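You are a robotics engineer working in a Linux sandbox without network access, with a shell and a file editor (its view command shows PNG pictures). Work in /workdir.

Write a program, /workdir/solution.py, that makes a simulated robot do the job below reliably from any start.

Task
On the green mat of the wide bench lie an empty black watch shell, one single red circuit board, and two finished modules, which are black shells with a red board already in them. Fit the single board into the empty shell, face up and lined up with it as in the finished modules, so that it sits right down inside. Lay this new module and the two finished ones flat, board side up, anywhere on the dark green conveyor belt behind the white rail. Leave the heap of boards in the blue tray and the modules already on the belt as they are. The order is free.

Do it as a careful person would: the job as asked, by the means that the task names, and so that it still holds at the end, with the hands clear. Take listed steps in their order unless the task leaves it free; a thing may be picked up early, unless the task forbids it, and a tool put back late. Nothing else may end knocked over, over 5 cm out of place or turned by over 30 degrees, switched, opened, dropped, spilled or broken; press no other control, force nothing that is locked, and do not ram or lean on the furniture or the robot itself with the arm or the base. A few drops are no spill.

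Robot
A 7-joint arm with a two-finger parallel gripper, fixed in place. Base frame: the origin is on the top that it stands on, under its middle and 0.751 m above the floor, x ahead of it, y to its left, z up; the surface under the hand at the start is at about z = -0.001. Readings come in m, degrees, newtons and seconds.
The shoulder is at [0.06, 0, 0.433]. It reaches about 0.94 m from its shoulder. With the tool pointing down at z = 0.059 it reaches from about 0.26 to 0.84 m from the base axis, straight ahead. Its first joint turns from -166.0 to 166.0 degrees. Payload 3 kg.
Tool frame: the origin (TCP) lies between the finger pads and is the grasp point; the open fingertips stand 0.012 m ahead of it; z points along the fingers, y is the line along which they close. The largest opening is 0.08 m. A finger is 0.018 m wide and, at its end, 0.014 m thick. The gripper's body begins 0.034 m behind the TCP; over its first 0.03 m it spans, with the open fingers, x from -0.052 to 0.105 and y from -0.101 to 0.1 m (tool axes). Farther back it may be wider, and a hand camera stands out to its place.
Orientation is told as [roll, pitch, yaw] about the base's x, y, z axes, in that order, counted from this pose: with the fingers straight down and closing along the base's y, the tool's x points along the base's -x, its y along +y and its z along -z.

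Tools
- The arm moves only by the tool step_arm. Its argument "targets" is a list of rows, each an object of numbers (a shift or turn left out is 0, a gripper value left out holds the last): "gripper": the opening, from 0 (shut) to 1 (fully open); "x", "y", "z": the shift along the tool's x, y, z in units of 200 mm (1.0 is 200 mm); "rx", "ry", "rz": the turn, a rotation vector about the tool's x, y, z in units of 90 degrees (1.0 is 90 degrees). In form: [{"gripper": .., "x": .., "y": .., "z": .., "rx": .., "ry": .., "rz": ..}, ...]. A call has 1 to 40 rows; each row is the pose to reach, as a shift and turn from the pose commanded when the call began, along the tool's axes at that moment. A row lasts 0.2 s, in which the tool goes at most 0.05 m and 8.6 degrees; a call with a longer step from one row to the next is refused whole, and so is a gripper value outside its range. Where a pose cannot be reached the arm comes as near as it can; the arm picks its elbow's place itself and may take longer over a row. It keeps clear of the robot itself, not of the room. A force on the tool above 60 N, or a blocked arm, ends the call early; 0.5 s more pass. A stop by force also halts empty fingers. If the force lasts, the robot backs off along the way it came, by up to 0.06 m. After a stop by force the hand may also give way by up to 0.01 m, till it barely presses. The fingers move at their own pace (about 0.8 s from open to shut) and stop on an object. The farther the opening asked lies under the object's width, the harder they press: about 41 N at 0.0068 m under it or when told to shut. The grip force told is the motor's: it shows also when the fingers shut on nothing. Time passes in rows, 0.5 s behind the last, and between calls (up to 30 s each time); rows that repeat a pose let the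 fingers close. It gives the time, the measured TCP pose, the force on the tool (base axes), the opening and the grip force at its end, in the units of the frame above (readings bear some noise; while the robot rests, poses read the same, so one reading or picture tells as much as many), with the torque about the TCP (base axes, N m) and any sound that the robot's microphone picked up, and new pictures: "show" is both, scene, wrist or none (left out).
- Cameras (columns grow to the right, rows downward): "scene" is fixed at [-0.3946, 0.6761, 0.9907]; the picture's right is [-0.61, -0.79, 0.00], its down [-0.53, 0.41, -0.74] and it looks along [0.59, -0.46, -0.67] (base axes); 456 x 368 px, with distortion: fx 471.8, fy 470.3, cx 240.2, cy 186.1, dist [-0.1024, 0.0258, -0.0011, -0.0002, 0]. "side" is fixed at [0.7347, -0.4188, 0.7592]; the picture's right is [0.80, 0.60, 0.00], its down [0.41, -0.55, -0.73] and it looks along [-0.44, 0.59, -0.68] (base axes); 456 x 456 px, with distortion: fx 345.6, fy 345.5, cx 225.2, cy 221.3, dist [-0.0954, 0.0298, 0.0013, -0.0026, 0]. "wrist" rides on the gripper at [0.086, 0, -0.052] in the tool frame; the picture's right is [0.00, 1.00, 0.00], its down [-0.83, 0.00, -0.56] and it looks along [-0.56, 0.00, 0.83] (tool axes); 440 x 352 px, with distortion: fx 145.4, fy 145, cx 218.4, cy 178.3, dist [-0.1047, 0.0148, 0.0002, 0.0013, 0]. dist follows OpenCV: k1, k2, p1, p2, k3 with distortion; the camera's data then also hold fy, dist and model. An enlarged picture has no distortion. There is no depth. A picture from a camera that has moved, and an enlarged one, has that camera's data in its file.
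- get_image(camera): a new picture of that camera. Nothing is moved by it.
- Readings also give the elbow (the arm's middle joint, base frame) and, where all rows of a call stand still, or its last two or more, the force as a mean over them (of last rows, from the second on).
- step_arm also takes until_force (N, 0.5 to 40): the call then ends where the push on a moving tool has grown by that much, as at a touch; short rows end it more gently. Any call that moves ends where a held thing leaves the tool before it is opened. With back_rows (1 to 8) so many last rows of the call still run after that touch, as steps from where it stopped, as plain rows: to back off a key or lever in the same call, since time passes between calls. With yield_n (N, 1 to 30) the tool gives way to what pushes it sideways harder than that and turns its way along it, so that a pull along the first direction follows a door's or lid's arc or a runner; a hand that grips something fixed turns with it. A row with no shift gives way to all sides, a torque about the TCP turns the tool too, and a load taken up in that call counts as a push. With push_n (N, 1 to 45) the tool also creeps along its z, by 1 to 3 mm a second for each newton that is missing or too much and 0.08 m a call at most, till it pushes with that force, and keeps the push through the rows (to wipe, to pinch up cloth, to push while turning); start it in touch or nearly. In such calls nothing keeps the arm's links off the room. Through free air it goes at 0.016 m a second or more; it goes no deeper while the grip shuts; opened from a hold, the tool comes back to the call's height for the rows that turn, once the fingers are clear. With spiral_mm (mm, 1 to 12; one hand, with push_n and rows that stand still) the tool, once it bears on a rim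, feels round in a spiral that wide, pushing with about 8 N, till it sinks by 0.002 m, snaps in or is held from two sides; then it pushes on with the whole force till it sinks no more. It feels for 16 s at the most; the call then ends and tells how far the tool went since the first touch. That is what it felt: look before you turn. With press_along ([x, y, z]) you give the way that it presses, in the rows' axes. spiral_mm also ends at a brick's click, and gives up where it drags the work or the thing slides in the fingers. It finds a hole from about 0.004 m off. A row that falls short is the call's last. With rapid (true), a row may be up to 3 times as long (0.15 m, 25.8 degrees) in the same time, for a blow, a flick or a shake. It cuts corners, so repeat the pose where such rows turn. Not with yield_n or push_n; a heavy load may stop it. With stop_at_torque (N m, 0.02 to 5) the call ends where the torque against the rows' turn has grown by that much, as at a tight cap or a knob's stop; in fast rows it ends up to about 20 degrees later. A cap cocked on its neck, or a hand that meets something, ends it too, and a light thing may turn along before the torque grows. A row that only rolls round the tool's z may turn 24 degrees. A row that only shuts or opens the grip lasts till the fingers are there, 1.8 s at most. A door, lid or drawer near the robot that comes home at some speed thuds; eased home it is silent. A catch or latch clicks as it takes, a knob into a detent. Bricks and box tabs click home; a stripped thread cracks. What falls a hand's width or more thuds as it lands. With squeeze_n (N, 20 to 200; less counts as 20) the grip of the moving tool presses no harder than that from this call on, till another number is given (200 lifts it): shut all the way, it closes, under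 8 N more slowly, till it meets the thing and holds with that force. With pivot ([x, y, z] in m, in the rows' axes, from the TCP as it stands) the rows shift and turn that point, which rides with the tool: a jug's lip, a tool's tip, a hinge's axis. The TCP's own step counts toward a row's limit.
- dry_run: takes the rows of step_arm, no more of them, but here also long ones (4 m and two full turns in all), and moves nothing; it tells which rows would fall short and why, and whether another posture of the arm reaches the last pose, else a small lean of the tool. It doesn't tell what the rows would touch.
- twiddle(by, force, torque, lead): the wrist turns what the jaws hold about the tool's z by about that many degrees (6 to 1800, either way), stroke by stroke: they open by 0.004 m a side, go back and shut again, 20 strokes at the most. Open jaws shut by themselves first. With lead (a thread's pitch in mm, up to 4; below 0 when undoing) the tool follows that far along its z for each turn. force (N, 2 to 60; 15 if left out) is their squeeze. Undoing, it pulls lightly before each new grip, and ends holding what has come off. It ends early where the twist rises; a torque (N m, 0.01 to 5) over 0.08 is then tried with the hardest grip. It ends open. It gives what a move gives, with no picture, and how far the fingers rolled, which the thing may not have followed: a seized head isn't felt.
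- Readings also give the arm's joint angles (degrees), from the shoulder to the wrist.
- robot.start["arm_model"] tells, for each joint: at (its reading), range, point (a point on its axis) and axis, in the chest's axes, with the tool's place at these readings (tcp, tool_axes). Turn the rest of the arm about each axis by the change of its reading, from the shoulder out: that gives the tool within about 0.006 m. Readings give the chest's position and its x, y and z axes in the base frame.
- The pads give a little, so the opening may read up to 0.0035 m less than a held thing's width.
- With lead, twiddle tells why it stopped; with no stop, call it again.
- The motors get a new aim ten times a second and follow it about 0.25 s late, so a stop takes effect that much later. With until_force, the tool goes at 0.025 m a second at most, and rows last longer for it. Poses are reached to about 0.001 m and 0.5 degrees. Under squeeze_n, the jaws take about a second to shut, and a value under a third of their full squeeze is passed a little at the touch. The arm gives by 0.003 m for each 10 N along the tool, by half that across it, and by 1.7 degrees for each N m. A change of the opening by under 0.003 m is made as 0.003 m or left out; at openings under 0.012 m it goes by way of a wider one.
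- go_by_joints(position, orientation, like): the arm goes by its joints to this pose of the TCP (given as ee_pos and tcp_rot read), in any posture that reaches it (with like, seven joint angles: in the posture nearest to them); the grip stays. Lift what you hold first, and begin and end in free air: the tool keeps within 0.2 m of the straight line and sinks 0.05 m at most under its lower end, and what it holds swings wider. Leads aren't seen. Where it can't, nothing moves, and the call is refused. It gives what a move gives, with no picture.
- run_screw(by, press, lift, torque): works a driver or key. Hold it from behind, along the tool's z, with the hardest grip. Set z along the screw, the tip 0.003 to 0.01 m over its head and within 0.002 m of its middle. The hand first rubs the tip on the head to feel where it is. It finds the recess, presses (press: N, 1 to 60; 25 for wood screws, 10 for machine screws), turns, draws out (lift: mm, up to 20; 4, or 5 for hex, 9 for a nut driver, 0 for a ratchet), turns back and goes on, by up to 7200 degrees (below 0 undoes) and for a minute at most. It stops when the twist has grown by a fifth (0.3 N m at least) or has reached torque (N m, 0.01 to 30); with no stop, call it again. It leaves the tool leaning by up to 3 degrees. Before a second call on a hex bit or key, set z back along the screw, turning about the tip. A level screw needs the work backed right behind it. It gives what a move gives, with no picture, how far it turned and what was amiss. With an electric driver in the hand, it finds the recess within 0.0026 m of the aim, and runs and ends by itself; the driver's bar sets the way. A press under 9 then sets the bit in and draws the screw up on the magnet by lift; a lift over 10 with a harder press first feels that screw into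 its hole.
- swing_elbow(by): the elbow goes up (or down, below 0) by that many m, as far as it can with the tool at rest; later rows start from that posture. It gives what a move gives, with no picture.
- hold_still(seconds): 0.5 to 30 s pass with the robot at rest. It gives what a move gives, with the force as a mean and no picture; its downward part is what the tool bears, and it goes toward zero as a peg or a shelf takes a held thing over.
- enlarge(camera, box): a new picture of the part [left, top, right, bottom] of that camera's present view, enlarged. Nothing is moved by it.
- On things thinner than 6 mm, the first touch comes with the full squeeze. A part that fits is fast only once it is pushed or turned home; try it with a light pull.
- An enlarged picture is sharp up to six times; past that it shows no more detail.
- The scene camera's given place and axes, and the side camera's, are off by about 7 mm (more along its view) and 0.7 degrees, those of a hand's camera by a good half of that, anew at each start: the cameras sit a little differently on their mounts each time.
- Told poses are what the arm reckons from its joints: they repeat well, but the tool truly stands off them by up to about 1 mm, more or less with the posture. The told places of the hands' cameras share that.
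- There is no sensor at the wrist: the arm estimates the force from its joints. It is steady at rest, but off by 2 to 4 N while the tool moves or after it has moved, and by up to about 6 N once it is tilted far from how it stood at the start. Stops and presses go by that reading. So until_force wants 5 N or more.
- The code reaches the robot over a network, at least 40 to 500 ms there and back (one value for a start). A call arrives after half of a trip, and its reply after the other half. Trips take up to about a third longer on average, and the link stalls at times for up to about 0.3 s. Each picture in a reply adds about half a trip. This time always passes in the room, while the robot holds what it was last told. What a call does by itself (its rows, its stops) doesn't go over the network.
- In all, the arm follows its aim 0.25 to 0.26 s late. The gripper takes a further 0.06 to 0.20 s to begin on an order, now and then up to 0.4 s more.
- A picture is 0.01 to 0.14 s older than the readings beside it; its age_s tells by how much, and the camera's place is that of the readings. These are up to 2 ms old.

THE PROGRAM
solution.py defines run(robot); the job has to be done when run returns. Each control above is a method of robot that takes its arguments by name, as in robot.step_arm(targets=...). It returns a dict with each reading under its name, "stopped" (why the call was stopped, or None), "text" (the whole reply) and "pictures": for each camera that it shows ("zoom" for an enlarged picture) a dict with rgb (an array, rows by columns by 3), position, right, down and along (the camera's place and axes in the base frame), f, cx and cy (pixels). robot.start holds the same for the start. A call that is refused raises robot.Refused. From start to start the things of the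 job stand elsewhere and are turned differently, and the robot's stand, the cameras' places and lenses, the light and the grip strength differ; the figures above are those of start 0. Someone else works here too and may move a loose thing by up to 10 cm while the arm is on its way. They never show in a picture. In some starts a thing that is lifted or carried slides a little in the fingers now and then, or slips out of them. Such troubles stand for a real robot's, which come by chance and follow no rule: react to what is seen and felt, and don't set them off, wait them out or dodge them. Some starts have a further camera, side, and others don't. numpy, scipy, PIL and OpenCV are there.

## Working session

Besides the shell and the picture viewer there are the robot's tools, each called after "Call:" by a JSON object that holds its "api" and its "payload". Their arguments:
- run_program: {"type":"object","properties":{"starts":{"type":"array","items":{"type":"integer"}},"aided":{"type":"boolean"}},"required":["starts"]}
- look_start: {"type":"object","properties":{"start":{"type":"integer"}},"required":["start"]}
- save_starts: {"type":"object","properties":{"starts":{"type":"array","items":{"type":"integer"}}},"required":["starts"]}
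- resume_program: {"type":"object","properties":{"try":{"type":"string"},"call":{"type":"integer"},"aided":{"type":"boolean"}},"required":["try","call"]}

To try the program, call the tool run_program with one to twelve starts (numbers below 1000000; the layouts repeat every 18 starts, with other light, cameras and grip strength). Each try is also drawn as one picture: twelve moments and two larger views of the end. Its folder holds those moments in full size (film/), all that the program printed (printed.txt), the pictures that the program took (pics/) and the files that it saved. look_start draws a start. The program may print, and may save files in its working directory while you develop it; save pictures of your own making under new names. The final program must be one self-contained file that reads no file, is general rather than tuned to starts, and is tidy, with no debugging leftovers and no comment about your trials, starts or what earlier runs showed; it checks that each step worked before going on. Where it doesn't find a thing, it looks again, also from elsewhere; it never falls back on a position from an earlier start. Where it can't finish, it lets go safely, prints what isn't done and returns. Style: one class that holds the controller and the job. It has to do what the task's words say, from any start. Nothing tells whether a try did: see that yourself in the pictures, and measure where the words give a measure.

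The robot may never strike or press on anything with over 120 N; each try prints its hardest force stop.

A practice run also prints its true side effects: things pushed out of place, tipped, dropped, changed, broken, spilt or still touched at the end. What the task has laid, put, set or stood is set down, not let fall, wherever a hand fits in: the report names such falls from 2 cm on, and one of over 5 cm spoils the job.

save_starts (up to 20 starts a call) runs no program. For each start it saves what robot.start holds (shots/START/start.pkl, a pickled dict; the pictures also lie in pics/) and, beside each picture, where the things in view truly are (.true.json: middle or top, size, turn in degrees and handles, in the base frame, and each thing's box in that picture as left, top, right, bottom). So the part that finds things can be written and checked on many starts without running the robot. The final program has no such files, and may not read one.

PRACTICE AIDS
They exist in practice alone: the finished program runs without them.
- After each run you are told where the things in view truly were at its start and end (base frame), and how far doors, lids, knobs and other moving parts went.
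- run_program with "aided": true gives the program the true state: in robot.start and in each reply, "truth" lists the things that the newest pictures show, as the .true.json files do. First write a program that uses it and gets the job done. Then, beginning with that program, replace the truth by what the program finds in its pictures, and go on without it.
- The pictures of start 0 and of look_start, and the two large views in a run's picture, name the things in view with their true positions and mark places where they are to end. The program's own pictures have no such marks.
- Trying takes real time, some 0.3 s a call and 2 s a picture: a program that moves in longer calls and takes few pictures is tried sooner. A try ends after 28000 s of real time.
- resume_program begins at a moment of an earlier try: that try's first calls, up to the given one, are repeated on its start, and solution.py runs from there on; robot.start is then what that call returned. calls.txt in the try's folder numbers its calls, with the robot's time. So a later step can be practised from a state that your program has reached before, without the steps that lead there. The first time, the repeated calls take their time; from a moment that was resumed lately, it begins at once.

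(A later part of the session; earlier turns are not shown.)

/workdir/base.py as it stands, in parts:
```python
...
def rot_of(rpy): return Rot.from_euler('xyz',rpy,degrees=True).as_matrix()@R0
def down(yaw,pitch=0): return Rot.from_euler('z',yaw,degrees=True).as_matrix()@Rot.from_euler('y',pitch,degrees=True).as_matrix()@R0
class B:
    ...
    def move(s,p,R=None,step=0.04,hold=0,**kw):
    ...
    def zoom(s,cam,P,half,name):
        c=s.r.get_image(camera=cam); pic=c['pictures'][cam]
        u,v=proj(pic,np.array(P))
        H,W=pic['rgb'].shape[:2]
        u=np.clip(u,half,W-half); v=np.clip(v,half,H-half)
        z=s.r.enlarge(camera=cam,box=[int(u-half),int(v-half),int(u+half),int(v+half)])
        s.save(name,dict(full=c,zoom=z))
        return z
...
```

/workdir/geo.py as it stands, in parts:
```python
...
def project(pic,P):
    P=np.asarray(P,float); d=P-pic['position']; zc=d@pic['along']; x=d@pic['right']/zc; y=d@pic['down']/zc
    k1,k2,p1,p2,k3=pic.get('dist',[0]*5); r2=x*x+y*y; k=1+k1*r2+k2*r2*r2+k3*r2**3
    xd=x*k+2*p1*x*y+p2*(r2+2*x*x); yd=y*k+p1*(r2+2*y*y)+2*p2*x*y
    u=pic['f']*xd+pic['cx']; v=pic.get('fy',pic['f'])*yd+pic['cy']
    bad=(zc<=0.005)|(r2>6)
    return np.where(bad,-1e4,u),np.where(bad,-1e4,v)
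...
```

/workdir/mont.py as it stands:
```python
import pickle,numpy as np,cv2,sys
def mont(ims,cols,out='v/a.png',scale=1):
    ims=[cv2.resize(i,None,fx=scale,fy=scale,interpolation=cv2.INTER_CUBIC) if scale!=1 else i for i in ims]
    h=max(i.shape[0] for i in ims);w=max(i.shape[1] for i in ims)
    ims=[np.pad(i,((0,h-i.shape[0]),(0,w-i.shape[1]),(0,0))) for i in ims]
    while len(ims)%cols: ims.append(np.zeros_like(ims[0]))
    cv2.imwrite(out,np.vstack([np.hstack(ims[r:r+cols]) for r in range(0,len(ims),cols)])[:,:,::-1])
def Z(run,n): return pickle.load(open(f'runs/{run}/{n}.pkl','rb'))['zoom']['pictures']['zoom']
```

View /workdir/v/a.png

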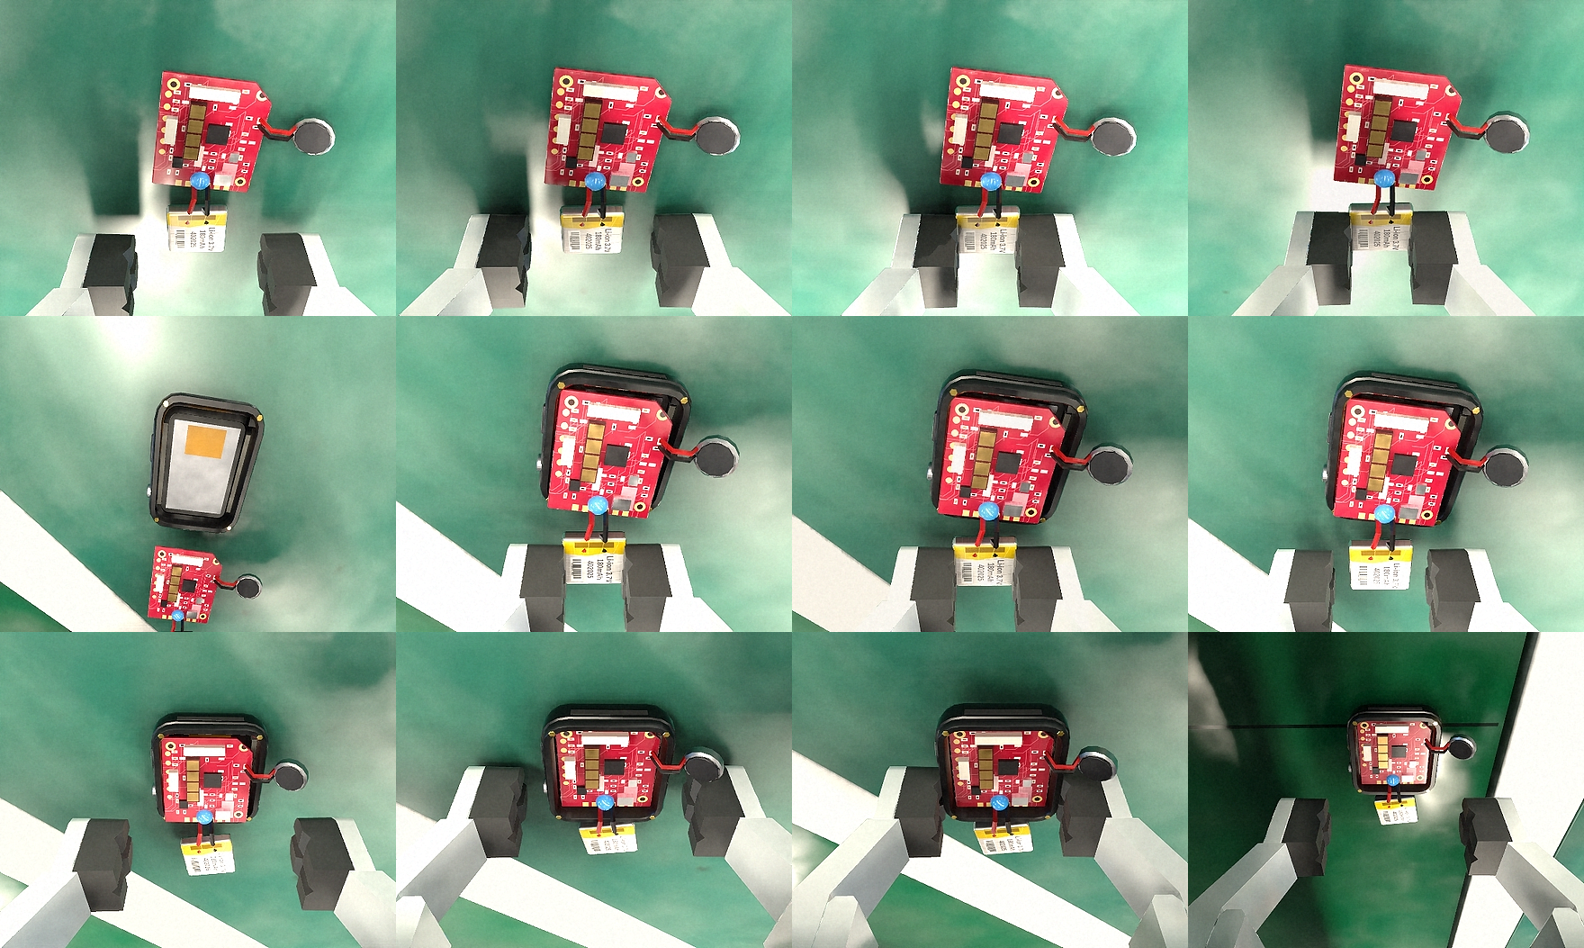

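```bash
cd /workdir; cat > rect.py <<'E'
from mont import *
from geo import project
from scipy.spatial.transform import Rotation as Rot
P=pickle.load(open('adjpics.pkl','rb'))
def rect(pic,c,yaw,z,x0=-25,x1=25,y0=-21,y1=21,s=12,tilt=0):
    X,Y=np.meshgrid(np.arange(x0,x1,1/s),np.arange(y1,y0,-1/s))
    R=Rot.from_euler('yz',[tilt,yaw],degrees=True).as_matrix()
    W=(np.stack([X,Y,np.zeros_like(X)],-1)@R.T+[c[0],c[1],z])/1000
    u,v=project(pic,W); im=cv2.remap(pic['rgb'],u.astype(np.float32),v.astype(np.float32),cv2.INTER_CUBIC)
    im=(255*(im/255.)**0.65).astype(np.uint8)
    for x in range(x0,x1,5):
        for y in range(-25,y1,5): cv2.circle(im,(int((x-x0)*s),int((y1-y)*s)),1,(0,0,255),-1)
    return im
if __name__=='__main__':
    mont([rect(P[n],(442.16,299.75),87.28,5.54,x0=-25,y1=20) for n in ['shell0','shell1','shell2','shell3','shell5','shellfar1']],3,'v/a.png')
    mont([rect(P[n],(452.96,107.9),-49.66,-2.45,x0=-20,x1=45,y0=-16,y1=30,tilt=-2.4) for n in ['board0','board3','board4','board5']],2,'v/b.png')
E
python3 rect.py
```

```text
(no output)
```

View /workdir/v/a.png

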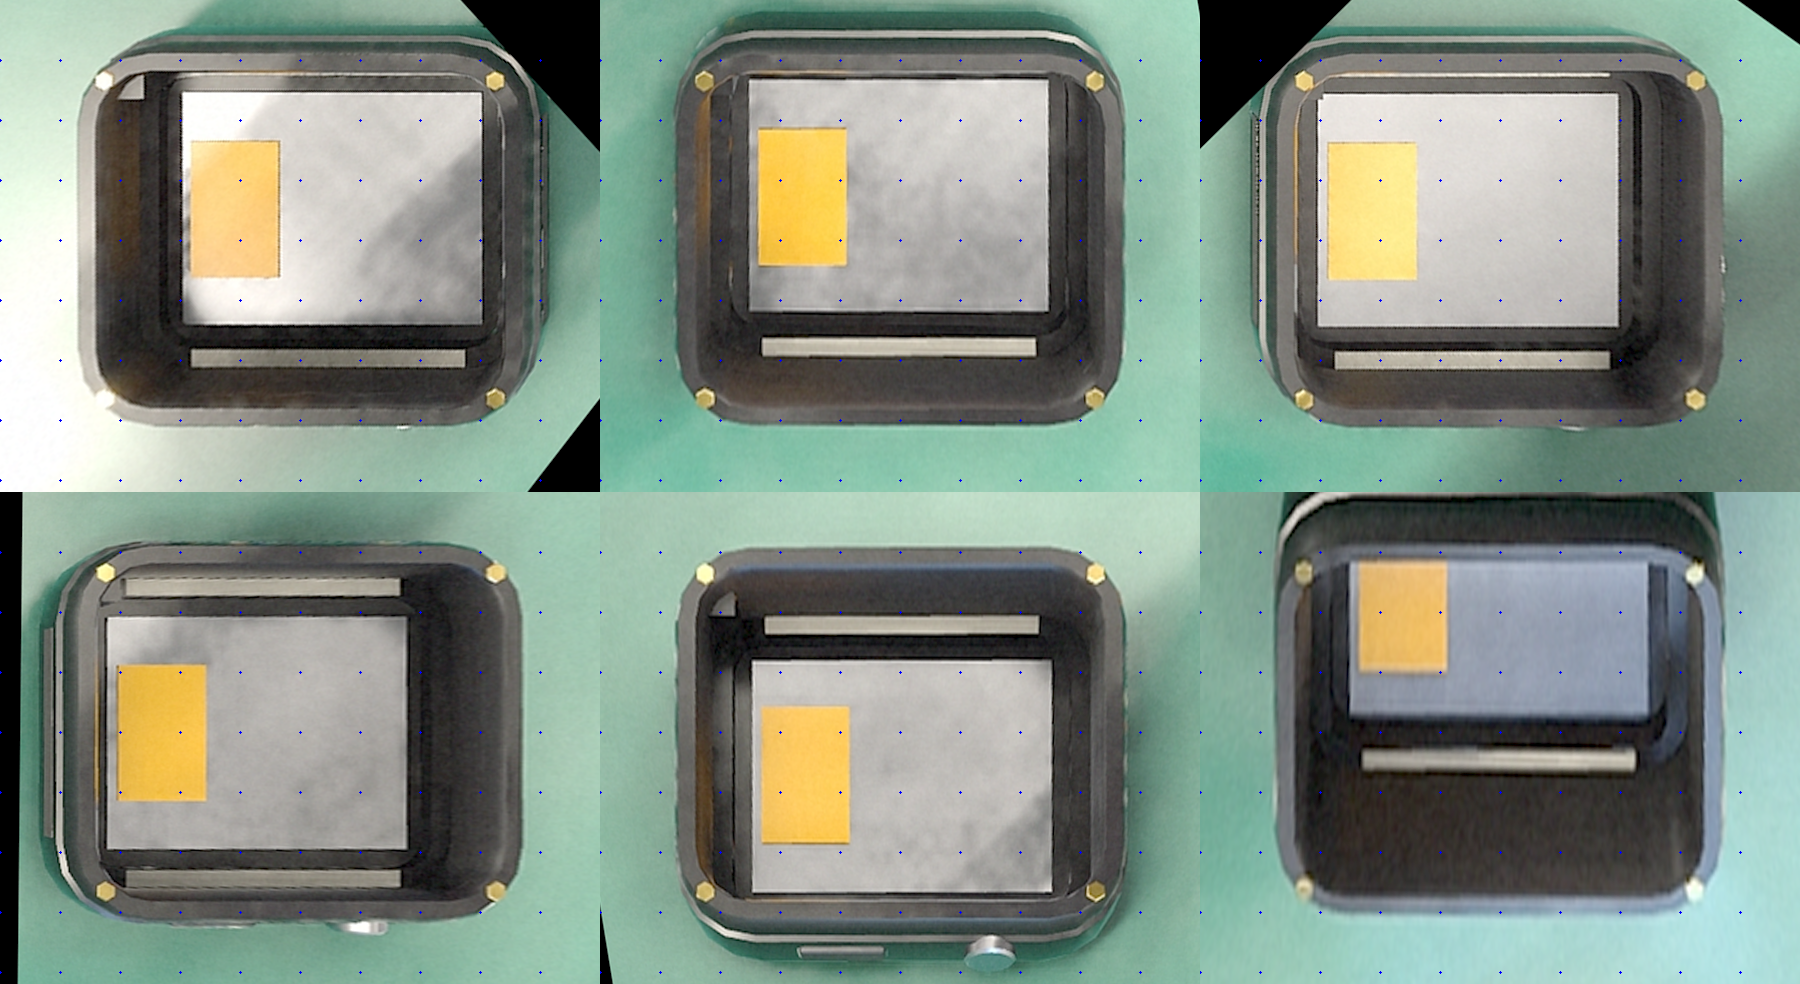

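View /workdir/v/b.png

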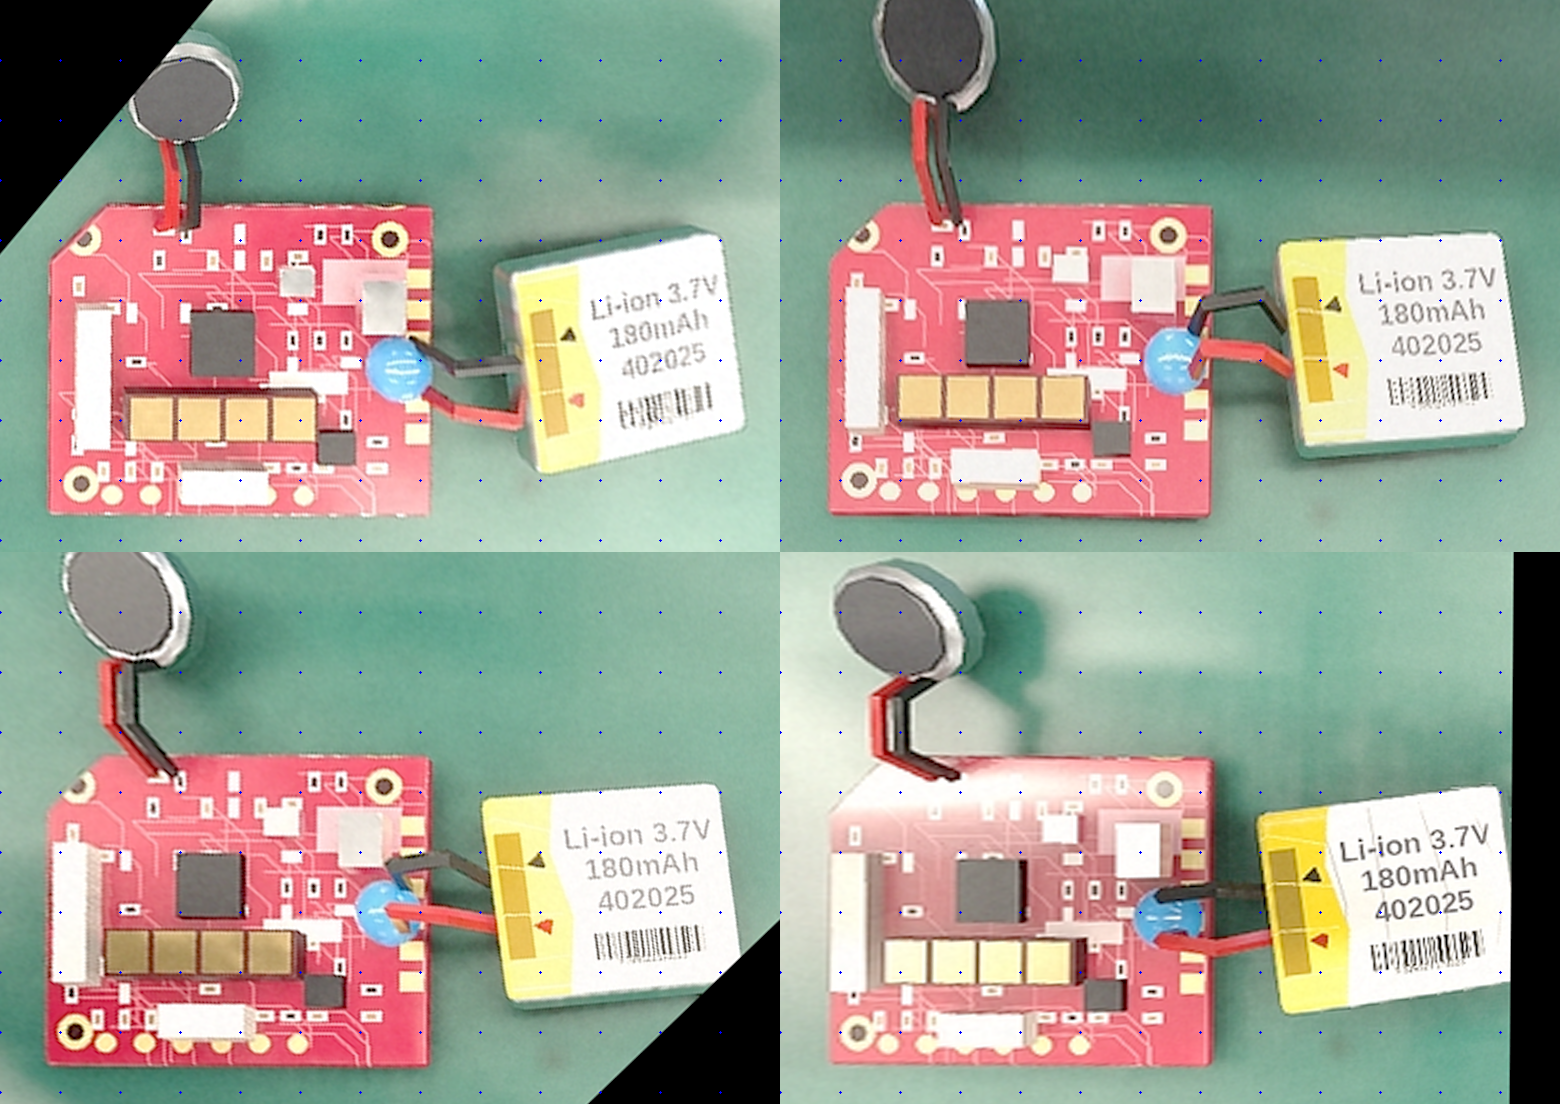

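```bash
cd /workdir; sed -n 48,62p runs/005_start0/calls.txt | cut -c1-200; cat > exp4.py <<'E'
def rz(a): return Rot.from_euler('z',a,degrees=True).as_matrix()
def tr(b,tag):
    r=b.r.get_image(camera='wrist')
    print(tag,[(t['name'][-5:],t.get('centre'),t['yaw'],t.get('tilt'),t.get('foot_top_z')) for t in r['truth'] if ('wet' in t['name'] or 'watch shell' in t['name'])])
def run(robot):
    robot.start=robot.hold_still(seconds=0.5)
    b=B(robot); b.g=0.046/0.08
    sc=np.array([0.44216,0.29975,0]); sy=87.28; z0=0.0117
    R=down(sy)
    def views(tag):
        for j,a in enumerate([0,-60,60]):
            b.move([b.p[0],b.p[1],0.04]); b.move(sc+rz(sy+a)@[0.04,0,0.035],down(sy+a),hold=1); b.zoom('wrist',sc,45,tag+str(j))
        tr(b,tag)
    views('before')
    b.g=0
    for F in (8,20,35):
        b.move(sc+[0,0,0.035],down(sy+90),hold=1)
        r=b.move(sc+[0,0,0.008],step=0.002,until_force=5); tr(b,'touch')
        r=robot.step_arm(targets=[dict(z=0)]*8,push_n=F); print('push',F,r['ee_pos'],r['wrist_force'],r['stopped']); tr(b,'push')
        b.p=np.array(r['ee_pos'])
        b.move(sc+[0,0,0.04]); views('after%d_'%F)
    rng=np.random.default_rng(0)
    base=sc+[0,0,0.05]
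    for mode in ('plain','dither','dither2'):
        E=[]
        for k in range(10):
            tgt=base+rng.uniform(-0.003,0.003,3)
            rows=b.rows(tgt,b.R,n=1)
            if mode!='plain':
                pat=[(1,0,0),(-.5,.87,0),(-.5,-.87,0)] if mode=='dither' else [(1,1,1),(-1,-1,-1),(1,-1,0),(-1,1,0)]
                rows=[b.rows(tgt+np.array(pat[i%len(pat)])*0.002*(1-i/9),b.R,n=1)[0] for i in range(9)]+rows
            r=robot.step_arm(targets=rows); b.p=tgt
            E.append(np.r_[(np.array(r['ee_pos'])-tgt)*1000,Rot.from_matrix(rot_of(r['tcp_rot'])@b.R.T).as_rotvec(degrees=True)])
        print(mode); print(np.round(E,2))
E
cat base.py exp4.py > solution.py
```

```text
48 33.2 s enlarge
49 34.2 s step_arm
50 35.2 s step_arm
51 36.2 s step_arm
52 36.3 s get_image
53 36.5 s enlarge
54 38.3 s step_arm
55 38.4 s get_image
56 39.5 s step_arm
57 39.6 s get_image
58 39.8 s get_image
59 39.9 s enlarge
60 41.9 s step_arm
61 42.0 s get_image
62 45.0 s step_arm
```

Call:
{"api": "resume_program", "payload": {"try": "005_start0", "call": 53, "aided": true}}

```text
start 0: the program ran to its end; ended at 169 s after 101 calls; force stops 0; side effects: none; picture: runs/006_start0/film.png
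truly, at the start (base frame, m): wet-glued red circuit board middle [0.467, 0.102, 0.003], turned -50.0 degrees; work shell top [0.442, 0.3, 0.003], turned 87.0 degrees; black watch shell middle [0.442, 0.3, 0.004], turned 87.0 degrees; green conveyor belt middle [0.723, 0.4, -0.04], turned -50.0 degrees; wet-glued watch module middle [0.343, 0.215, 0.004], turned -64.0 degrees; cured watch module middle [0.303, -0.071, 0.004], turned -38.0 degrees; wet-glued red circuit board middle [0.355, 0.206, 0.006], turned -64.0 degrees; black watch module middle [0.629, 0.294, 0.409], turned -57.0 degrees; fitted red circuit board middle [0.642, 0.288, 0.41], turned -57.0 degrees; fitted red circuit board middle [0.666, 0.226, 0.407], turned -62.0 degrees; black watch module middle [0.613, 0.328, 0.406], turned 31.0 degrees; black watch module middle [0.666, 0.242, 0.406], turned -62.0 degrees; red circuit board middle [0.61, 0.338, 0.428], turned 153.0 degrees; fitted red circuit board middle [0.619, 0.34, 0.416], turned 31.0 degrees; black watch module middle [0.656, 0.314, 0.413], turned -55.0 degrees; red circuit board middle [0.644, 0.288, 0.433], turned 100.0 degrees
truly, at the end (base frame, m): wet-glued red circuit board middle [0.437, 0.315, 0.006], turned 87.0 degrees; work shell top [0.443, 0.301, 0.003], turned 86.0 degrees; black watch shell middle [0.443, 0.301, 0.004], turned 86.0 degrees; green conveyor belt middle [0.723, 0.4, -0.04], turned -50.0 degrees; wet-glued watch module middle [0.343, 0.215, 0.004], turned -64.0 degrees; cured watch module middle [0.303, -0.071, 0.004], turned -38.0 degrees; wet-glued red circuit board middle [0.355, 0.206, 0.006], turned -64.0 degrees; heaped red circuit board middle [0.315, 0.471, 0.068], turned -10.0 degrees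; heaped red circuit board middle [0.301, 0.469, 0.052], turned -44.0 degrees; heaped red circuit board middle [0.24, 0.422, 0.07], turned -107.0 degrees; heaped red circuit board middle [0.27, 0.483, 0.063], turned -123.0 degrees; heaped red circuit board middle [0.269, 0.47, 0.079], turned -87.0 degrees; heaped red circuit board middle [0.211, 0.41, 0.066], turned 49.0 degrees; heaped red circuit board middle [0.3, 0.511, 0.073], turned -150.0 degrees; heaped red circuit board middle [0.257, 0.457, 0.075], turned 59.0 degrees; heaped red circuit board middle [0.234, 0.444, 0.091], turned 82.0 degrees
truly, parts that move: slide table of the press slides from 0 (shut) to 75 (open) mm: 0 at the start, 0 to 0 on the way, 0 at the end; ram of the press slides from 0 (shut) to 41 (open) mm: 0 at the start, 0 to 0 on the way, 0 at the end; press lever turns from 0 (shut) to 88 (open) degrees: -0 at the start, -0 to -0 on the way, -0 at the end
7]
move [0.4422 0.2998 0.04  ] -> [0.4405, 0.2992, 0.0263] [0.2, 0.2, 177.3] [-0.5, -1.0, -1.8] 0.0 None [9.6, 47.4, 19.6, 125.8, -60.4, 16.8, -94.8]
move [0.4441 0.3397 0.035 ] -> [0.4425, 0.339, 0.0214] [0.1, -0.4, 87.2] [-1.0, 0.1, 1.0] 0.0 None [27.8, 46.6, 8.6, 124.1, -32.3, 11.1, -21.7]
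move [0.4441 0.3397 0.04  ] -> [0.4427, 0.3388, 0.0269] [0.0, -0.4, 87.3] [-0.1, 0.1, -1.6] 0.0 None [27.5, 45.8, 8.9, 124.6, -32.2, 11.5, -21.9]
move [0.4777 0.3181 0.035 ] -> [0.4764, 0.317, 0.0218] [0.3, -0.1, 27.2] [-1.7, -0.5, -0.1] 0.0 None [33.3, 46.4, 2.5, 123.4, -8.6, 10.2, 16.3]
move [0.4777 0.3181 0.04  ] -> [0.4765, 0.3168, 0.0263] [0.3, -0.2, 27.3] [-1.5, -1.2, -0.8] 0.0 None [33.2, 45.6, 2.6, 123.8, -8.6, 10.5, 16.2]
move [0.4085 0.3214 0.035 ] -> [0.4071, 0.3201, 0.0214] [0.0, 0.2, 147.3] [0.5, -0.6, -1.1] 0.0 None [20.5, 45.9, 13.2, 128.1, -55.3, 11.8, -62.7]
after35_ [('board', [0.437, 0.315, 0.006], 87.0, 0, [0.001, 0.011]), ('shell', [0.443, 0.301, 0.004], 86.0, 0, [-0.001, 0.008]), ('odule', [0.343, 0.215, 0.004], -64.0, 0, [-0.001, 0.008]), ('board', [0.355, 0.206, 0.006], -64.0, 0, [0.001, 0.011])]
plain
[[ -1.38  -0.67 -13.55   0.     0.     0.02]
 [ -1.76  -0.93 -13.28  -0.11  -0.17  -0.08]
 [ -1.5   -1.03 -13.56  -0.14  -0.03  -0.08]
 [ -1.17  -0.75 -14.12  -0.19  -0.11  -0.08]
 [ -1.3   -0.65 -13.48  -0.11  -0.17  -0.08]
 [ -1.01  -0.93 -13.45  -0.19  -0.11  -0.08]
 [ -1.36  -0.99 -13.97  -0.05  -0.08  -0.08]
 [ -0.41  -0.57 -13.78  -0.19  -0.11  -0.08]
 [ -1.55  -0.55 -13.28  -0.19  -0.11  -0.08]
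 [ -1.35  -1.06 -13.7   -0.19  -0.11  -0.08]]
dither
[[ -0.99  -0.88 -13.91  -0.11  -0.17  -0.08]
 [ -1.29  -0.4  -13.56  -0.11  -0.17  -0.08]
 [ -1.38  -0.19 -13.5   -0.11  -0.17  -0.08]
 [ -1.21  -0.68 -13.53  -0.11  -0.17  -0.08]
 [ -0.93  -0.88 -13.65  -0.11  -0.17  -0.08]
 [ -0.8   -0.61 -13.94  -0.11  -0.17  -0.08]
 [ -0.86  -1.05 -13.32  -0.11  -0.17  -0.08]
 [ -1.    -1.21 -13.55  -0.11  -0.17  -0.08]
 [ -0.78  -0.95 -13.2   -0.11  -0.17  -0.08]
 [ -0.84  -0.33 -14.31  -0.11  -0.17  -0.08]]
dither2
[[ -1.19  -0.64 -13.24  -0.11  -0.17  -0.08]
 [ -1.44  -0.94 -13.53  -0.11  -0.17  -0.08]
 [ -1.06  -1.2  -13.39  -0.11  -0.17  -0.08]
 [ -1.59  -0.72 -13.76  -0.11  -0.17  -0.08]
 [ -1.2   -0.48 -13.7   -0.19  -0.11  -0.08]
 [ -1.21  -0.47 -13.97  -0.11  -0.17  -0.08]
 [ -1.05  -0.51 -13.75  -0.11  -0.17  -0.08]
 [ -0.84  -0.13 -13.01  -0.11  -0.17  -0.08]
 [ -0.65  -0.76 -13.47  -0.11  -0.17  -0.08]
 [ -1.05  -0.04 -13.07  -0.11  -0.17  -0.08]]
```

```bash
cd /workdir; grep -e touch -e push -e after -e before -B1 runs/006_start0/printed.txt | cut -c1-200 | grep -v '^--'; python3 -c "
from mont import *
mont([Z('006_start0',n+str(j))['rgb'] for n in ['before','after8_'] for j in range(3)],3,'v/a.png',1)
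"
```

```text
move [0.4085 0.3214 0.035 ] -> [0.4091, 0.3219, 0.0352] [0.0, 0.2, 147.4] [-0.3, -0.5, -0.2] 0.0456 None [18.8, 44.0, 15.2, 129.1, -54.3, 13.1, -64.0]
before [('board', [0.435, 0.313, 0.007], 87.0, 0, [0.002, 0.012]), ('shell', [0.442, 0.3, 0.004], 86.0, 0, [-0.001, 0.008]), ('odule', [0.343, 0.215, 0.004], -64.0, 0, [-0.001, 0.008]), ('board', [0.3
stopped in row 10: the force on the tool changed by as much as was asked; the commanded pose now lies on the row's line, as far along as the tool got
touch [('board', [0.435, 0.313, 0.007], 87.0, 0, [0.002, 0.012]), ('shell', [0.442, 0.3, 0.004], 86.0, 0, [-0.001, 0.008]), ('odule', [0.343, 0.215, 0.004], -64.0, 0, [-0.001, 0.008]), ('board', [0.35
push 8 [0.4432, 0.301, 0.0193] [-1.1, -2.0, 8.0] None
push [('board', [0.436, 0.314, 0.007], 87.0, 0, [0.002, 0.012]), ('shell', [0.442, 0.3, 0.004], 86.0, 0, [-0.001, 0.008]), ('odule', [0.343, 0.215, 0.004], -64.0, 0, [-0.001, 0.008]), ('board', [0.355
move [0.4085 0.3214 0.035 ] -> [0.4074, 0.3203, 0.0326] [-0.1, 0.0, 147.5] [-0.7, 0.3, 0.3] 0.0 None [18.9, 44.3, 14.9, 129.2, -54.7, 12.6, -63.9]
after8_ [('board', [0.435, 0.314, 0.007], 87.0, 0, [0.002, 0.012]), ('shell', [0.442, 0.3, 0.004], 86.0, 0, [-0.001, 0.008]), ('odule', [0.343, 0.215, 0.004], -64.0, 0, [-0.001, 0.008]), ('board', [0.
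stopped in row 9: the force on the tool changed by as much as was asked; the commanded pose now lies on the row's line, as far along as the tool got
touch [('board', [0.436, 0.314, 0.007], 87.0, 0, [0.002, 0.012]), ('shell', [0.442, 0.3, 0.004], 86.0, 0, [-0.001, 0.008]), ('odule', [0.343, 0.215, 0.004], -64.0, 0, [-0.001, 0.008]), ('board', [0.35
push 20 [0.4413, 0.2996, 0.0181] [-5.2, -2.3, 18.0] None
push [('board', [0.436, 0.314, 0.006], 87.0, 0, [0.001, 0.011]), ('shell', [0.443, 0.3, 0.004], 86.0, 0, [-0.001, 0.008]), ('odule', [0.343, 0.215, 0.004], -64.0, 0, [-0.001, 0.008]), ('board', [0.355
move [0.4085 0.3214 0.035 ] -> [0.4079, 0.3208, 0.0285] [0.1, 0.5, 147.6] [-0.4, -0.2, -0.9] 0.0 None [20.0, 44.8, 13.9, 128.6, -55.1, 12.5, -63.2]
after20_ [('board', [0.436, 0.314, 0.006], 87.0, 0, [0.001, 0.011]), ('shell', [0.443, 0.3, 0.004], 86.0, 0, [-0.001, 0.008]), ('odule', [0.343, 0.215, 0.004], -64.0, 0, [-0.001, 0.008]), ('board', [0
stopped in row 8: the force on the tool changed by as much as was asked; the commanded pose now lies on the row's line, as far along as the tool got
touch [('board', [0.436, 0.314, 0.006], 87.0, 0, [0.001, 0.011]), ('shell', [0.443, 0.3, 0.004], 86.0, 0, [-0.001, 0.008]), ('odule', [0.343, 0.215, 0.004], -64.0, 0, [-0.001, 0.008]), ('board', [0.35
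push 35 [0.4432, 0.3001, 0.0181] [-6.6, -8.4, 34.2] None
push [('board', [0.437, 0.315, 0.006], 87.0, 0, [0.001, 0.011]), ('shell', [0.444, 0.301, 0.004], 86.0, 0, [-0.001, 0.008]), ('odule', [0.343, 0.215, 0.004], -64.0, 0, [-0.001, 0.008]), ('board', [0.3
move [0.4085 0.3214 0.035 ] -> [0.4071, 0.3201, 0.0214] [0.0, 0.2, 147.3] [0.5, -0.6, -1.1] 0.0 None [20.5, 45.9, 13.2, 128.1, -55.3, 11.8, -62.7]
after35_ [('board', [0.437, 0.315, 0.006], 87.0, 0, [0.001, 0.011]), ('shell', [0.443, 0.301, 0.004], 86.0, 0, [-0.001, 0.008]), ('odule', [0.343, 0.215, 0.004], -64.0, 0, [-0.001, 0.008]), ('board', 
```

View /workdir/v/a.png

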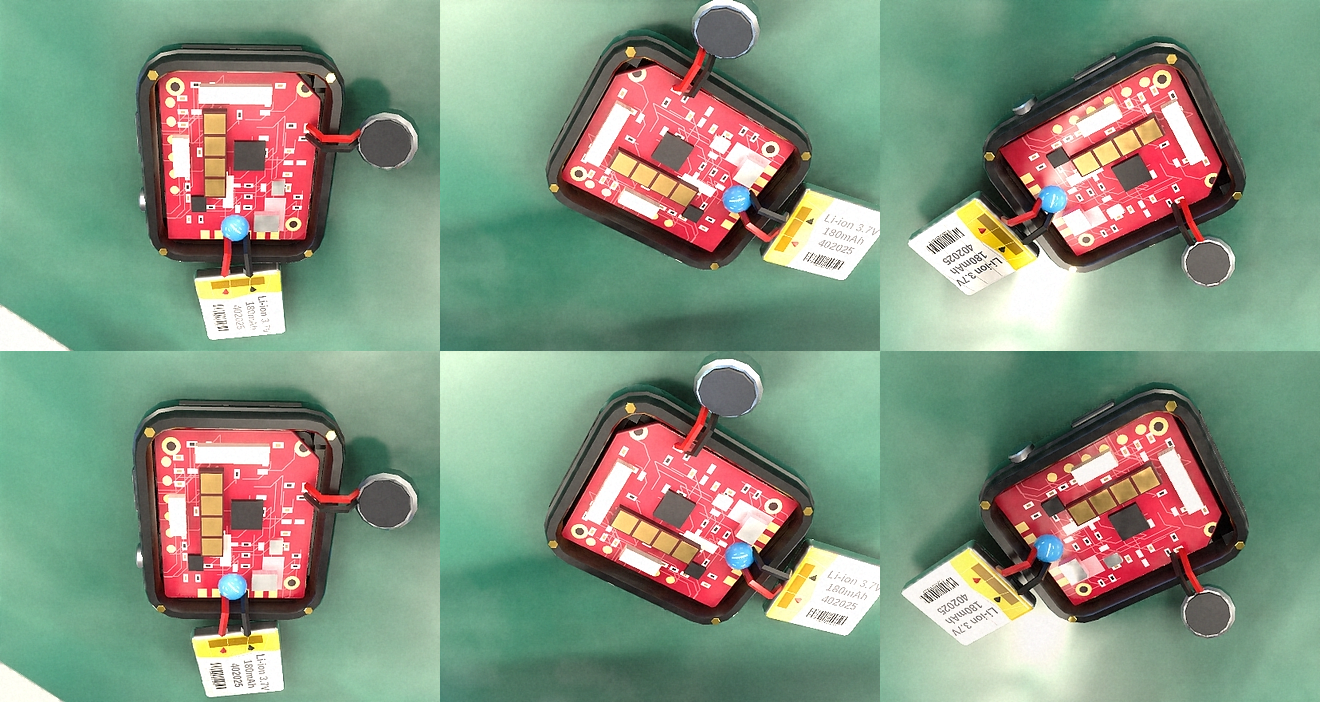

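```bash
cd /workdir; mkdir -p src; cat > src/a_vision.py <<'E'
"""Fit the loose board into the empty watch shell and lay all three modules on the belt.

Lengths are in metres and angles in degrees unless a name or comment says otherwise.
A part's pose is [x, y, z, yaw, pitch, roll]; its x axis points to the battery end.
"""
import cv2
import numpy as np
from scipy import ndimage
from scipy.optimize import least_squares
from scipy.spatial.transform import Rotation

MM = 0.001
RED, DARK, YELLOW = range(3)                # colour channels, see channels()


# ---------------------------------------------------------------- the parts' shapes

def contour(corners, channel, sign, levels, spacing, use):
    """Edge samples along an anticlockwise polygon (mm).

    levels holds two (outward growth, height) pairs, of which the one that looks outermost
    makes the edge; sign is 1 if the channel is higher inside; use is for 'search' and 'fit'.
    """
    ring = np.vstack([corners, corners[:1]]).astype(float)
    steps = np.diff(ring, axis=0)
    ends = np.r_[0, np.cumsum(np.linalg.norm(steps, axis=1))]
    count = round(ends[-1] / spacing)
    samples = []
    for s in (np.arange(count) + 0.5) * ends[-1] / count:
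        k = np.searchsorted(ends, s) - 1
        along = steps[k] / np.linalg.norm(steps[k])
        xy, normal = ring[k] + (s - ends[k]) * along, np.array([along[1], -along[0]])
        samples.append(([np.r_[xy + grow * normal, z] * MM for grow, z in levels],
                        np.r_[normal, 0], channel, sign, 'search' in use, 'fit' in use))
    return samples


def box(x, y, half_x, half_y, radius=0.0):
    """Corners of a rectangle with rounded corners; a disc if the radius is its half size."""
    corners = []
    for k, (sx, sy) in enumerate([(1, 1), (-1, 1), (-1, -1), (1, -1)]):
        for a in np.radians(90 * k + np.linspace(0, 90, 7 if radius else 1)):
            corners.append((x + sx * (half_x - radius) + radius * np.cos(a),
                            y + sy * (half_y - radius) + radius * np.sin(a)))
    return np.array(corners)


def shape(*contours):
    names = ('points', 'normal', 'channel', 'sign', 'search', 'fit')
    return dict(zip(names, map(np.array, zip(*sum(contours, [])))))


def flat(z):
    return (0, z), (0, z)


def raised(z):
    return (0, z), (0, 0)


# Shell: origin in the middle of the rim's top. Outer wall, brass pins, display, orange tab.
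SHELL = shape(
    contour(box(0, 0, 18.55, 15.45, 6.3), DARK, 1, ((0, -0.2), (0.95, -3.0)), 2.0, 'search fit'),
    *[contour(box(x, y, 0.72, 0.72, 0.72), DARK, -1, flat(0), 0.56, 'fit')
      for x in (-16.27, 16.27) for y in (-13.25, 13.25)])
FLOOR = shape(
    contour(box(0, 0, 13.4, 10.5), DARK, -1, flat(-5.8), 4.0, 'search'),
    contour(box(-8.6, 0, 3.9, 6.05), YELLOW, 1, flat(-5.7), 1.5, 'search'))
EMPTY_SHELL = {key: np.concatenate([SHELL[key], FLOOR[key]]) for key in SHELL}
# Board: origin in the middle of the red face. Outline, rings, chip, plugs, bead, battery, motor.
BOARD_OUTLINE = np.array([(15.8, 12.8), (-11.2, 12.8), (-15.8, 8.2), (-15.8, -12.8), (15.8, -12.8)])
BOARD = shape(
    contour(BOARD_OUTLINE, RED, 1, ((0, 0), (0, -0.6)), 1.6, 'search fit'),
    contour(box(-13.4, -10.1, 1.4, 1.4, 1.4), RED, -1, flat(0), 1.1, 'fit'),
    contour(box(12.2, 10.3, 1.4, 1.4, 1.4), RED, -1, flat(0), 1.1, 'fit'),
    contour(box(-2.0, 1.8, 2.6, 2.6), RED, -1, raised(0.9), 1.3, 'search fit'),
    contour(box(-12.6, -0.6, 1.3, 5.8), RED, -1, raised(1.4), 1.8, 'search fit'),
    contour(box(-1.6, -4.7, 7.9, 1.8), RED, -1, flat(1.2), 3.0, 'search'),
    contour(np.array([(21.1, 8.1), (23.1, -7.9), (28.4, -7.2), (26.4, 8.8)]),
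            YELLOW, 1, flat(1.7), 2.5, 'search'),
    contour(box(-6.0, 23.3, 4.0, 4.0, 4.0), DARK, 1, flat(4.5), 3.0, 'search'))


# ---------------------------------------------------------------- geometry

def wrap(angle):
    return (angle + 180.0) % 360.0 - 180.0


def turn(yaw, pitch=0.0, roll=0.0):
    return Rotation.from_euler('ZYX', [yaw, pitch, roll], degrees=True).as_matrix()


def angles(matrix):
    return Rotation.from_matrix(matrix).as_euler('ZYX', degrees=True)


def remount(picture, error):
    """The picture with its camera shifted and turned by error (camera axes, m and rad)."""
    axes = np.column_stack([picture['right'], picture['down'], picture['along']])
    return dict(picture, eye=picture['position'] + axes @ error[:3],
                axes=axes @ Rotation.from_rotvec(error[3:6]).as_matrix())


def project(view, points):
    """Pixels of points; those that the lens cannot show land far outside the picture."""
    local = (np.asarray(points) - view['eye']) @ view['axes']
    x, y = (local[..., k] / np.maximum(local[..., 2], 1e-4) for k in (0, 1))
    k1, k2, p1, p2, k3 = view.get('dist', np.zeros(5))
    r2 = x * x + y * y
    radial = 1 + r2 * (k1 + r2 * (k2 + r2 * k3))
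    u = view['f'] * (x * radial + 2 * p1 * x * y + p2 * (r2 + 2 * x * x)) + view['cx']
    v = view.get('fy', view['f']) * (y * radial + 2 * p2 * x * y + p1 * (r2 + 2 * y * y))
    return np.where((r2 < 6)[..., None], np.stack([u, v + view['cy']], -1), -1e4)


def sample(view, image, points):
    """The image's values at a two-dimensional array of points; NaN where it does not show them."""
    pixels = project(view, points).astype(np.float32)
    return cv2.remap(image, pixels, None, cv2.INTER_LINEAR, borderValue=[np.nan] * 3)


def channels(rgb):
    """Redness, darkness and yellowness, each scaled so that a clear edge is a step of about 1."""
    r, g, b = np.moveaxis(rgb.astype(np.float32), -1, 0)
    return np.dstack([((r + b) / 2 - g) / 40, -np.log(g + 10) / 0.4, ((r + g) / 2 - b) / 50])


# ---------------------------------------------------------------- finding a part in a picture

def facing(view, model, pose, scale):
    """Each edge sample's outermost point, and how steeply its side faces away from the camera."""
    eye = turn(*pose[3:]).T @ (view['eye'] - pose[:3])
    rays = model['points'][:, 0] * scale - eye
    away = np.sum(rays * model['normal'], axis=1) / np.abs(rays[:, 2])
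    reach = (np.sum(model['points'] * model['normal'][:, None], axis=2)
             + model['points'][:, :, 2] * away[:, None])
    return model['points'][np.arange(len(away)), reach.argmax(axis=1)], away


def search(view, model, centre, radius, scale, yaws=range(0, 360, 4)):
    """Slide and turn the model over a level plane through centre; gives (score, pose)."""
    half, margin = round(radius / MM), 42
    ticks = np.arange(-2 * (half + margin), 2 * (half + margin) + 1) * MM / 2
    grid = np.stack([*np.meshgrid(ticks, ticks), np.zeros((len(ticks),) * 2)], -1) + centre
    plan = cv2.GaussianBlur(sample(view, view['channels'], grid), (5, 5), 1.2)
    steps = []
    for a in np.radians(np.arange(0, 360, 15)):
        inner, outer = (cv2.warpAffine(plan, np.float32([[1, 0, d * np.cos(a)], [0, 1, d * np.sin(a)]]),
                                       plan.shape[:2])[::2, ::2] for d in (2, -2))
        steps.append(np.ascontiguousarray(np.moveaxis(np.nan_to_num(np.tanh(inner - outer)), -1, 0)))
    slope = (centre - view['eye'])[:2] / (view['eye'][2] - centre[2])
    used, best = model['search'], (-1.0, None)
    for yaw in yaws:
        points = facing(view, model, np.r_[centre, yaw, 0, 0], scale)[0][used] @ turn(yaw).T * scale
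        cells = np.round((points[:, :2] + points[:, 2:] * slope) / MM).astype(int) + margin
        normals = model['normal'][used] @ turn(yaw).T
        ways = np.round(np.degrees(np.arctan2(normals[:, 1], normals[:, 0])) / 15).astype(int) % 24
        total = np.zeros((2 * half + 1,) * 2, np.float32)
        for (i, j), way, channel, sign in zip(np.clip(cells, 0, 2 * margin), ways,
                                              model['channel'][used], model['sign'][used]):
            total += sign * steps[way][channel, j:j + 2 * half + 1, i:i + 2 * half + 1]
        j, i = np.unravel_index(total.argmax(), total.shape)
        if total[j, i] / used.sum() > best[0]:
            best = total[j, i] / used.sum(), np.r_[centre + [(i - half) * MM, (j - half) * MM, 0], yaw, 0, 0]
    return best


def find_edges(view, model, pose, scale, reach, hidden=None):
    """Where the picture has the model's edges, within reach of where the pose puts them."""
    points, away = facing(view, model, pose, scale)
    walled = model['points'][:, 0, 2] > model['points'][:, 1, 2]
    outer = walled & (np.abs(points[:, :2]).max(axis=1) > 0.008)
    used = model['fit'] & ~(outer & (away < -0.2))
    axes, normals, points = turn(*pose[3:]), model['normal'][used], points[used]
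    tangents = np.cross([0, 0, 1], normals)
    world = points * scale @ axes.T + pose[:3]
    step = 0.08 * MM
    offsets = np.arange(-round(reach / step) - 8, round(reach / step) + 9) * step
    lines = world[:, None] + offsets[:, None] * (normals @ axes.T)[:, None]
    profile = sum(sample(view, view['channels'], lines + side * (tangents @ axes.T)[:, None])
                  for side in (-0.15 * MM, 0, 0.15 * MM)) / 3
    profile = profile[np.arange(len(points)), :, model['channel'][used]] * model['sign'][used, None]
    visible = np.isfinite(profile).all(axis=1)
    if hidden is not None:
        visible &= np.array([cv2.pointPolygonTest(hidden, tuple(pixel), True) < -4
                             for pixel in project(view, world)])
    fall = -5.0 * ndimage.gaussian_filter1d(np.nan_to_num(profile), 2.0, axis=1, order=1)
    peak = (fall[:, 8:-8] >= fall[:, 7:-9]) & (fall[:, 8:-8] > fall[:, 9:-7])
    merit = np.tanh(fall[:, 8:-8]) * peak * (1 - 0.5 * (offsets[8:-8] / reach) ** 2)
    k = merit.argmax(axis=1) + 8
    before, top, after = (fall[np.arange(len(k)), k + d] for d in (-1, 0, 1))
    found = visible & (merit.max(axis=1) > 0.15)
    shift = offsets[k] + step * (after - before) / np.maximum(2 * (2 * top - before - after), 1e-6)
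    pixels = project(view, world + shift[:, None] * (normals @ axes.T))
    return dict(points=points[found], tangents=tangents[found], pixels=pixels[found],
                expected=max(visible.sum(), used.sum() / 3))


def misfit(view, edges, pose, scale):
    """How far (mm) each found edge lies from the model's edge."""
    axes = turn(*pose[3:])
    world = edges['points'] * scale @ axes.T + pose[:3]
    here = project(view, world)
    way = project(view, world + MM * edges['tangents'] @ axes.T) - here
    off = edges['pixels'] - here
    across = (way[:, 0] * off[:, 1] - way[:, 1] * off[:, 0]) / (np.linalg.norm(way, axis=1) + 1e-9)
    return across * ((world - view['eye']) @ view['axes'][:, 2]) / view['f'] / MM


def soften(residuals, width):
    """Residuals in units of width, such that least squares all but ignores the large ones."""
    return np.sign(residuals) * np.sqrt(np.log1p((residuals / width) ** 2))


def fit(view, model, guess, scale, slack, hidden=None):
    """Refine a pose; slack is how far each of its numbers may stray from the guess.

    Gives the pose, the share of the visible edges that agree with it, and those edges.
    """
    pose, slack = np.array(guess, float), np.array(slack, float)
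    grain = max(0.1, 0.6 * np.linalg.norm(pose[:3] - view['eye']) / view['f'] / MM)
    for reach in (2.0, 1.4, 0.9, 0.6, 0.4):
        edges = find_edges(view, model, pose, scale, max(reach, 2 * grain) * MM, hidden)
        width = max(reach / 4, grain)
        pose = guess + slack * least_squares(
            lambda x: np.r_[soften(misfit(view, edges, guess + slack * x, scale), width), x],
            (pose - guess) / slack, method='lm', max_nfev=100).x
    agree = np.abs(misfit(view, edges, pose, scale)) < 2.5 * grain
    return pose, agree.sum() / edges['expected'], edges
E
cat > tv.py <<'E'
import sys,time; sys.path.insert(0,'src')
from a_vision import *
from mont import *
np.set_printoptions(precision=2,suppress=True,linewidth=150)
def V(p,e=np.zeros(6)):
    v=remount(p,e); v['channels']=channels(p['rgb']); return v
def draw(v,items,k=1.3):
    im=cv2.resize(v['rgb'],None,fx=k,fy=k,interpolation=cv2.INTER_CUBIC)
    for model,pose,edges in items:
        m=np.abs(misfit(v,edges,pose,1))
        for q,e in zip(edges['pixels'],m):
            cv2.circle(im,tuple(np.round(((q+.5)*k-.5)*8).astype(int)),10,(0,0,255) if e<0.1 else (0,255,255) if e<0.25 else (255,0,255),-1,cv2.LINE_AA,3)
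    return im
def mm(p): return np.r_[p[:3]*1000,p[3:]]
if __name__=='__main__':
    P=pickle.load(open('adjpics.pkl','rb')); ims=[]
    S=[.005,.005,.005,8,5,5]
    for n,p in P.items():
        v=V(p); it=[]; t=time.time()
        c={'b':[.453,.108,-.0025],'m':[.343,.215,.001],'s':[.442,.3,.0055]}[n[0]]; c=np.array(c)+[.003,-.004,.002]
        sb,pb=search(v,BOARD,c,.012,1); ss,ps=search(v,EMPTY_SHELL,c+([0,0,.004] if n[0]=='m' else 0),.012,1)
        txt=f'{n:10s} search {sb:.2f} {ss:.2f} '
        pb,qb,eb=fit(v,BOARD,pb,1,S); ps,qs,es=fit(v,SHELL,ps,1,S)
        txt+=f'q {qb:.2f} {qs:.2f} '
        if n[0] in 'bm': it.append((BOARD,pb,eb)); txt+=str(mm(pb))
        if n[0] in 'sm': it.append((SHELL,ps,es)); txt+=str(mm(ps))
        print(txt,'%.1fs'%(time.time()-t)); ims.append(draw(v,it))
    mont([ims[i] for i in (1,3,5,7,9,10,14,17,20)],3)
E
python3 tv.py
```

```text
board0     search 0.73 0.32 q 0.89 0.28 [453.1  108.09  -1.58 309.93  -1.48   1.65] 0.4s
board1     search 0.49 0.29 q 0.89 0.31 [453.   108.    -1.62 310.04  -1.16   0.88] 0.3s
board2     search 0.58 0.27 q 0.91 0.28 [452.41 107.63  -1.   310.69  -0.55  -0.98] 0.3s
board3     search 0.81 0.31 q 0.93 0.38 [452.85 107.55  -1.59 310.36  -2.03  -0.83] 0.3s
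board4     search 0.70 0.26 q 0.99 0.34 [453.06 108.03  -2.19 310.69  -1.62  -0.56] 0.3s
board5     search 0.58 0.27 q 0.81 0.41 [453.28 107.74  -1.94 309.99  -2.43   0.66] 0.3s
board6     search 0.67 0.25 q 0.94 0.12 [453.38 107.89  -1.78 309.8   -1.91   1.07] 0.3s
boardfar1  search 0.42 0.30 q 0.76 0.31 [452.25 108.73  -1.43 309.96  -1.44   0.21] 0.3s
boardfar3  search 0.54 0.22 q 0.86 0.34 [452.24 106.85  -1.35 309.95  -2.6   -0.19] 0.3s
mod0       search 0.59 0.58 q 0.94 1.00 [342.95 215.27   1.39 295.9    0.56   0.94][343.01 215.4    5.66 296.12  -0.05  -0.23] 0.2s
mod1       search 0.44 0.62 q 0.83 0.88 [342.92 215.29   1.14 296.13   0.67   0.33][342.96 215.31   5.5  296.06   0.09  -0.25] 0.3s
mod2       search 0.59 0.54 q 0.93 0.61 [342.88 215.1    1.36 296.89   1.01  -0.71][343.37 216.42   4.76 300.56   0.05  -4.71] 0.3s
mod3       search 0.64 0.62 q 0.87 0.54 [342.69 215.2    1.35 296.47   0.37  -0.86][341.37 212.73   7.97 292.7    0.04  -0.78] 0.3s
mod4       search 0.63 0.49 q 0.91 0.46 [342.54 215.2    1.52 296.27   1.12  -0.18][341.08 214.9    9.28 299.7   -0.67  -8.35] 0.3s
mod5       search 0.50 0.42 q 0.84 0.56 [342.74 215.34   1.54 296.01   1.73   0.51][344.05 214.9    5.78 296.8   -2.35  -9.71] 0.3s
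modfar1    search 0.32 0.42 q 0.61 0.71 [343.15 214.96   1.72 296.16  -1.66  -2.  ][345.04 210.71   6.18 115.94  -3.34  -0.04] 0.3s
modfar3    search 0.39 0.44 q 0.66 0.63 [342.21 214.86   1.64 296.23   0.11  -0.57][336.91 212.23   7.12 207.95   0.05  -1.06] 0.3s
shell0     search 0.13 0.70 q 0.33 0.87 [442.02 299.82   5.88  87.38  -0.06  -0.27] 0.3s
shell1     search 0.20 0.80 q 0.32 0.95 [442.35 299.72   5.26  87.34  -0.14  -0.61] 0.2s
shell2     search 0.19 0.66 q 0.38 0.97 [441.88 299.45   6.24  87.29   0.18  -0.1 ] 0.3s
shell3     search 0.20 0.65 q 0.39 0.90 [442.1  299.8    5.56  87.28  -0.14   0.05] 0.3s
shell4     search 0.14 0.63 q 0.28 0.51 [443.92 298.88   7.61  85.69   1.73  -2.45] 0.3s
shell5     search 0.18 0.78 q 0.37 0.97 [442.02 299.72   5.33  87.23  -0.06   0.69] 0.3s
shellfar1  search 0.14 0.52 q 0.34 0.71 [441.66 299.83   5.4   87.93   1.24  -0.45] 0.3s
```

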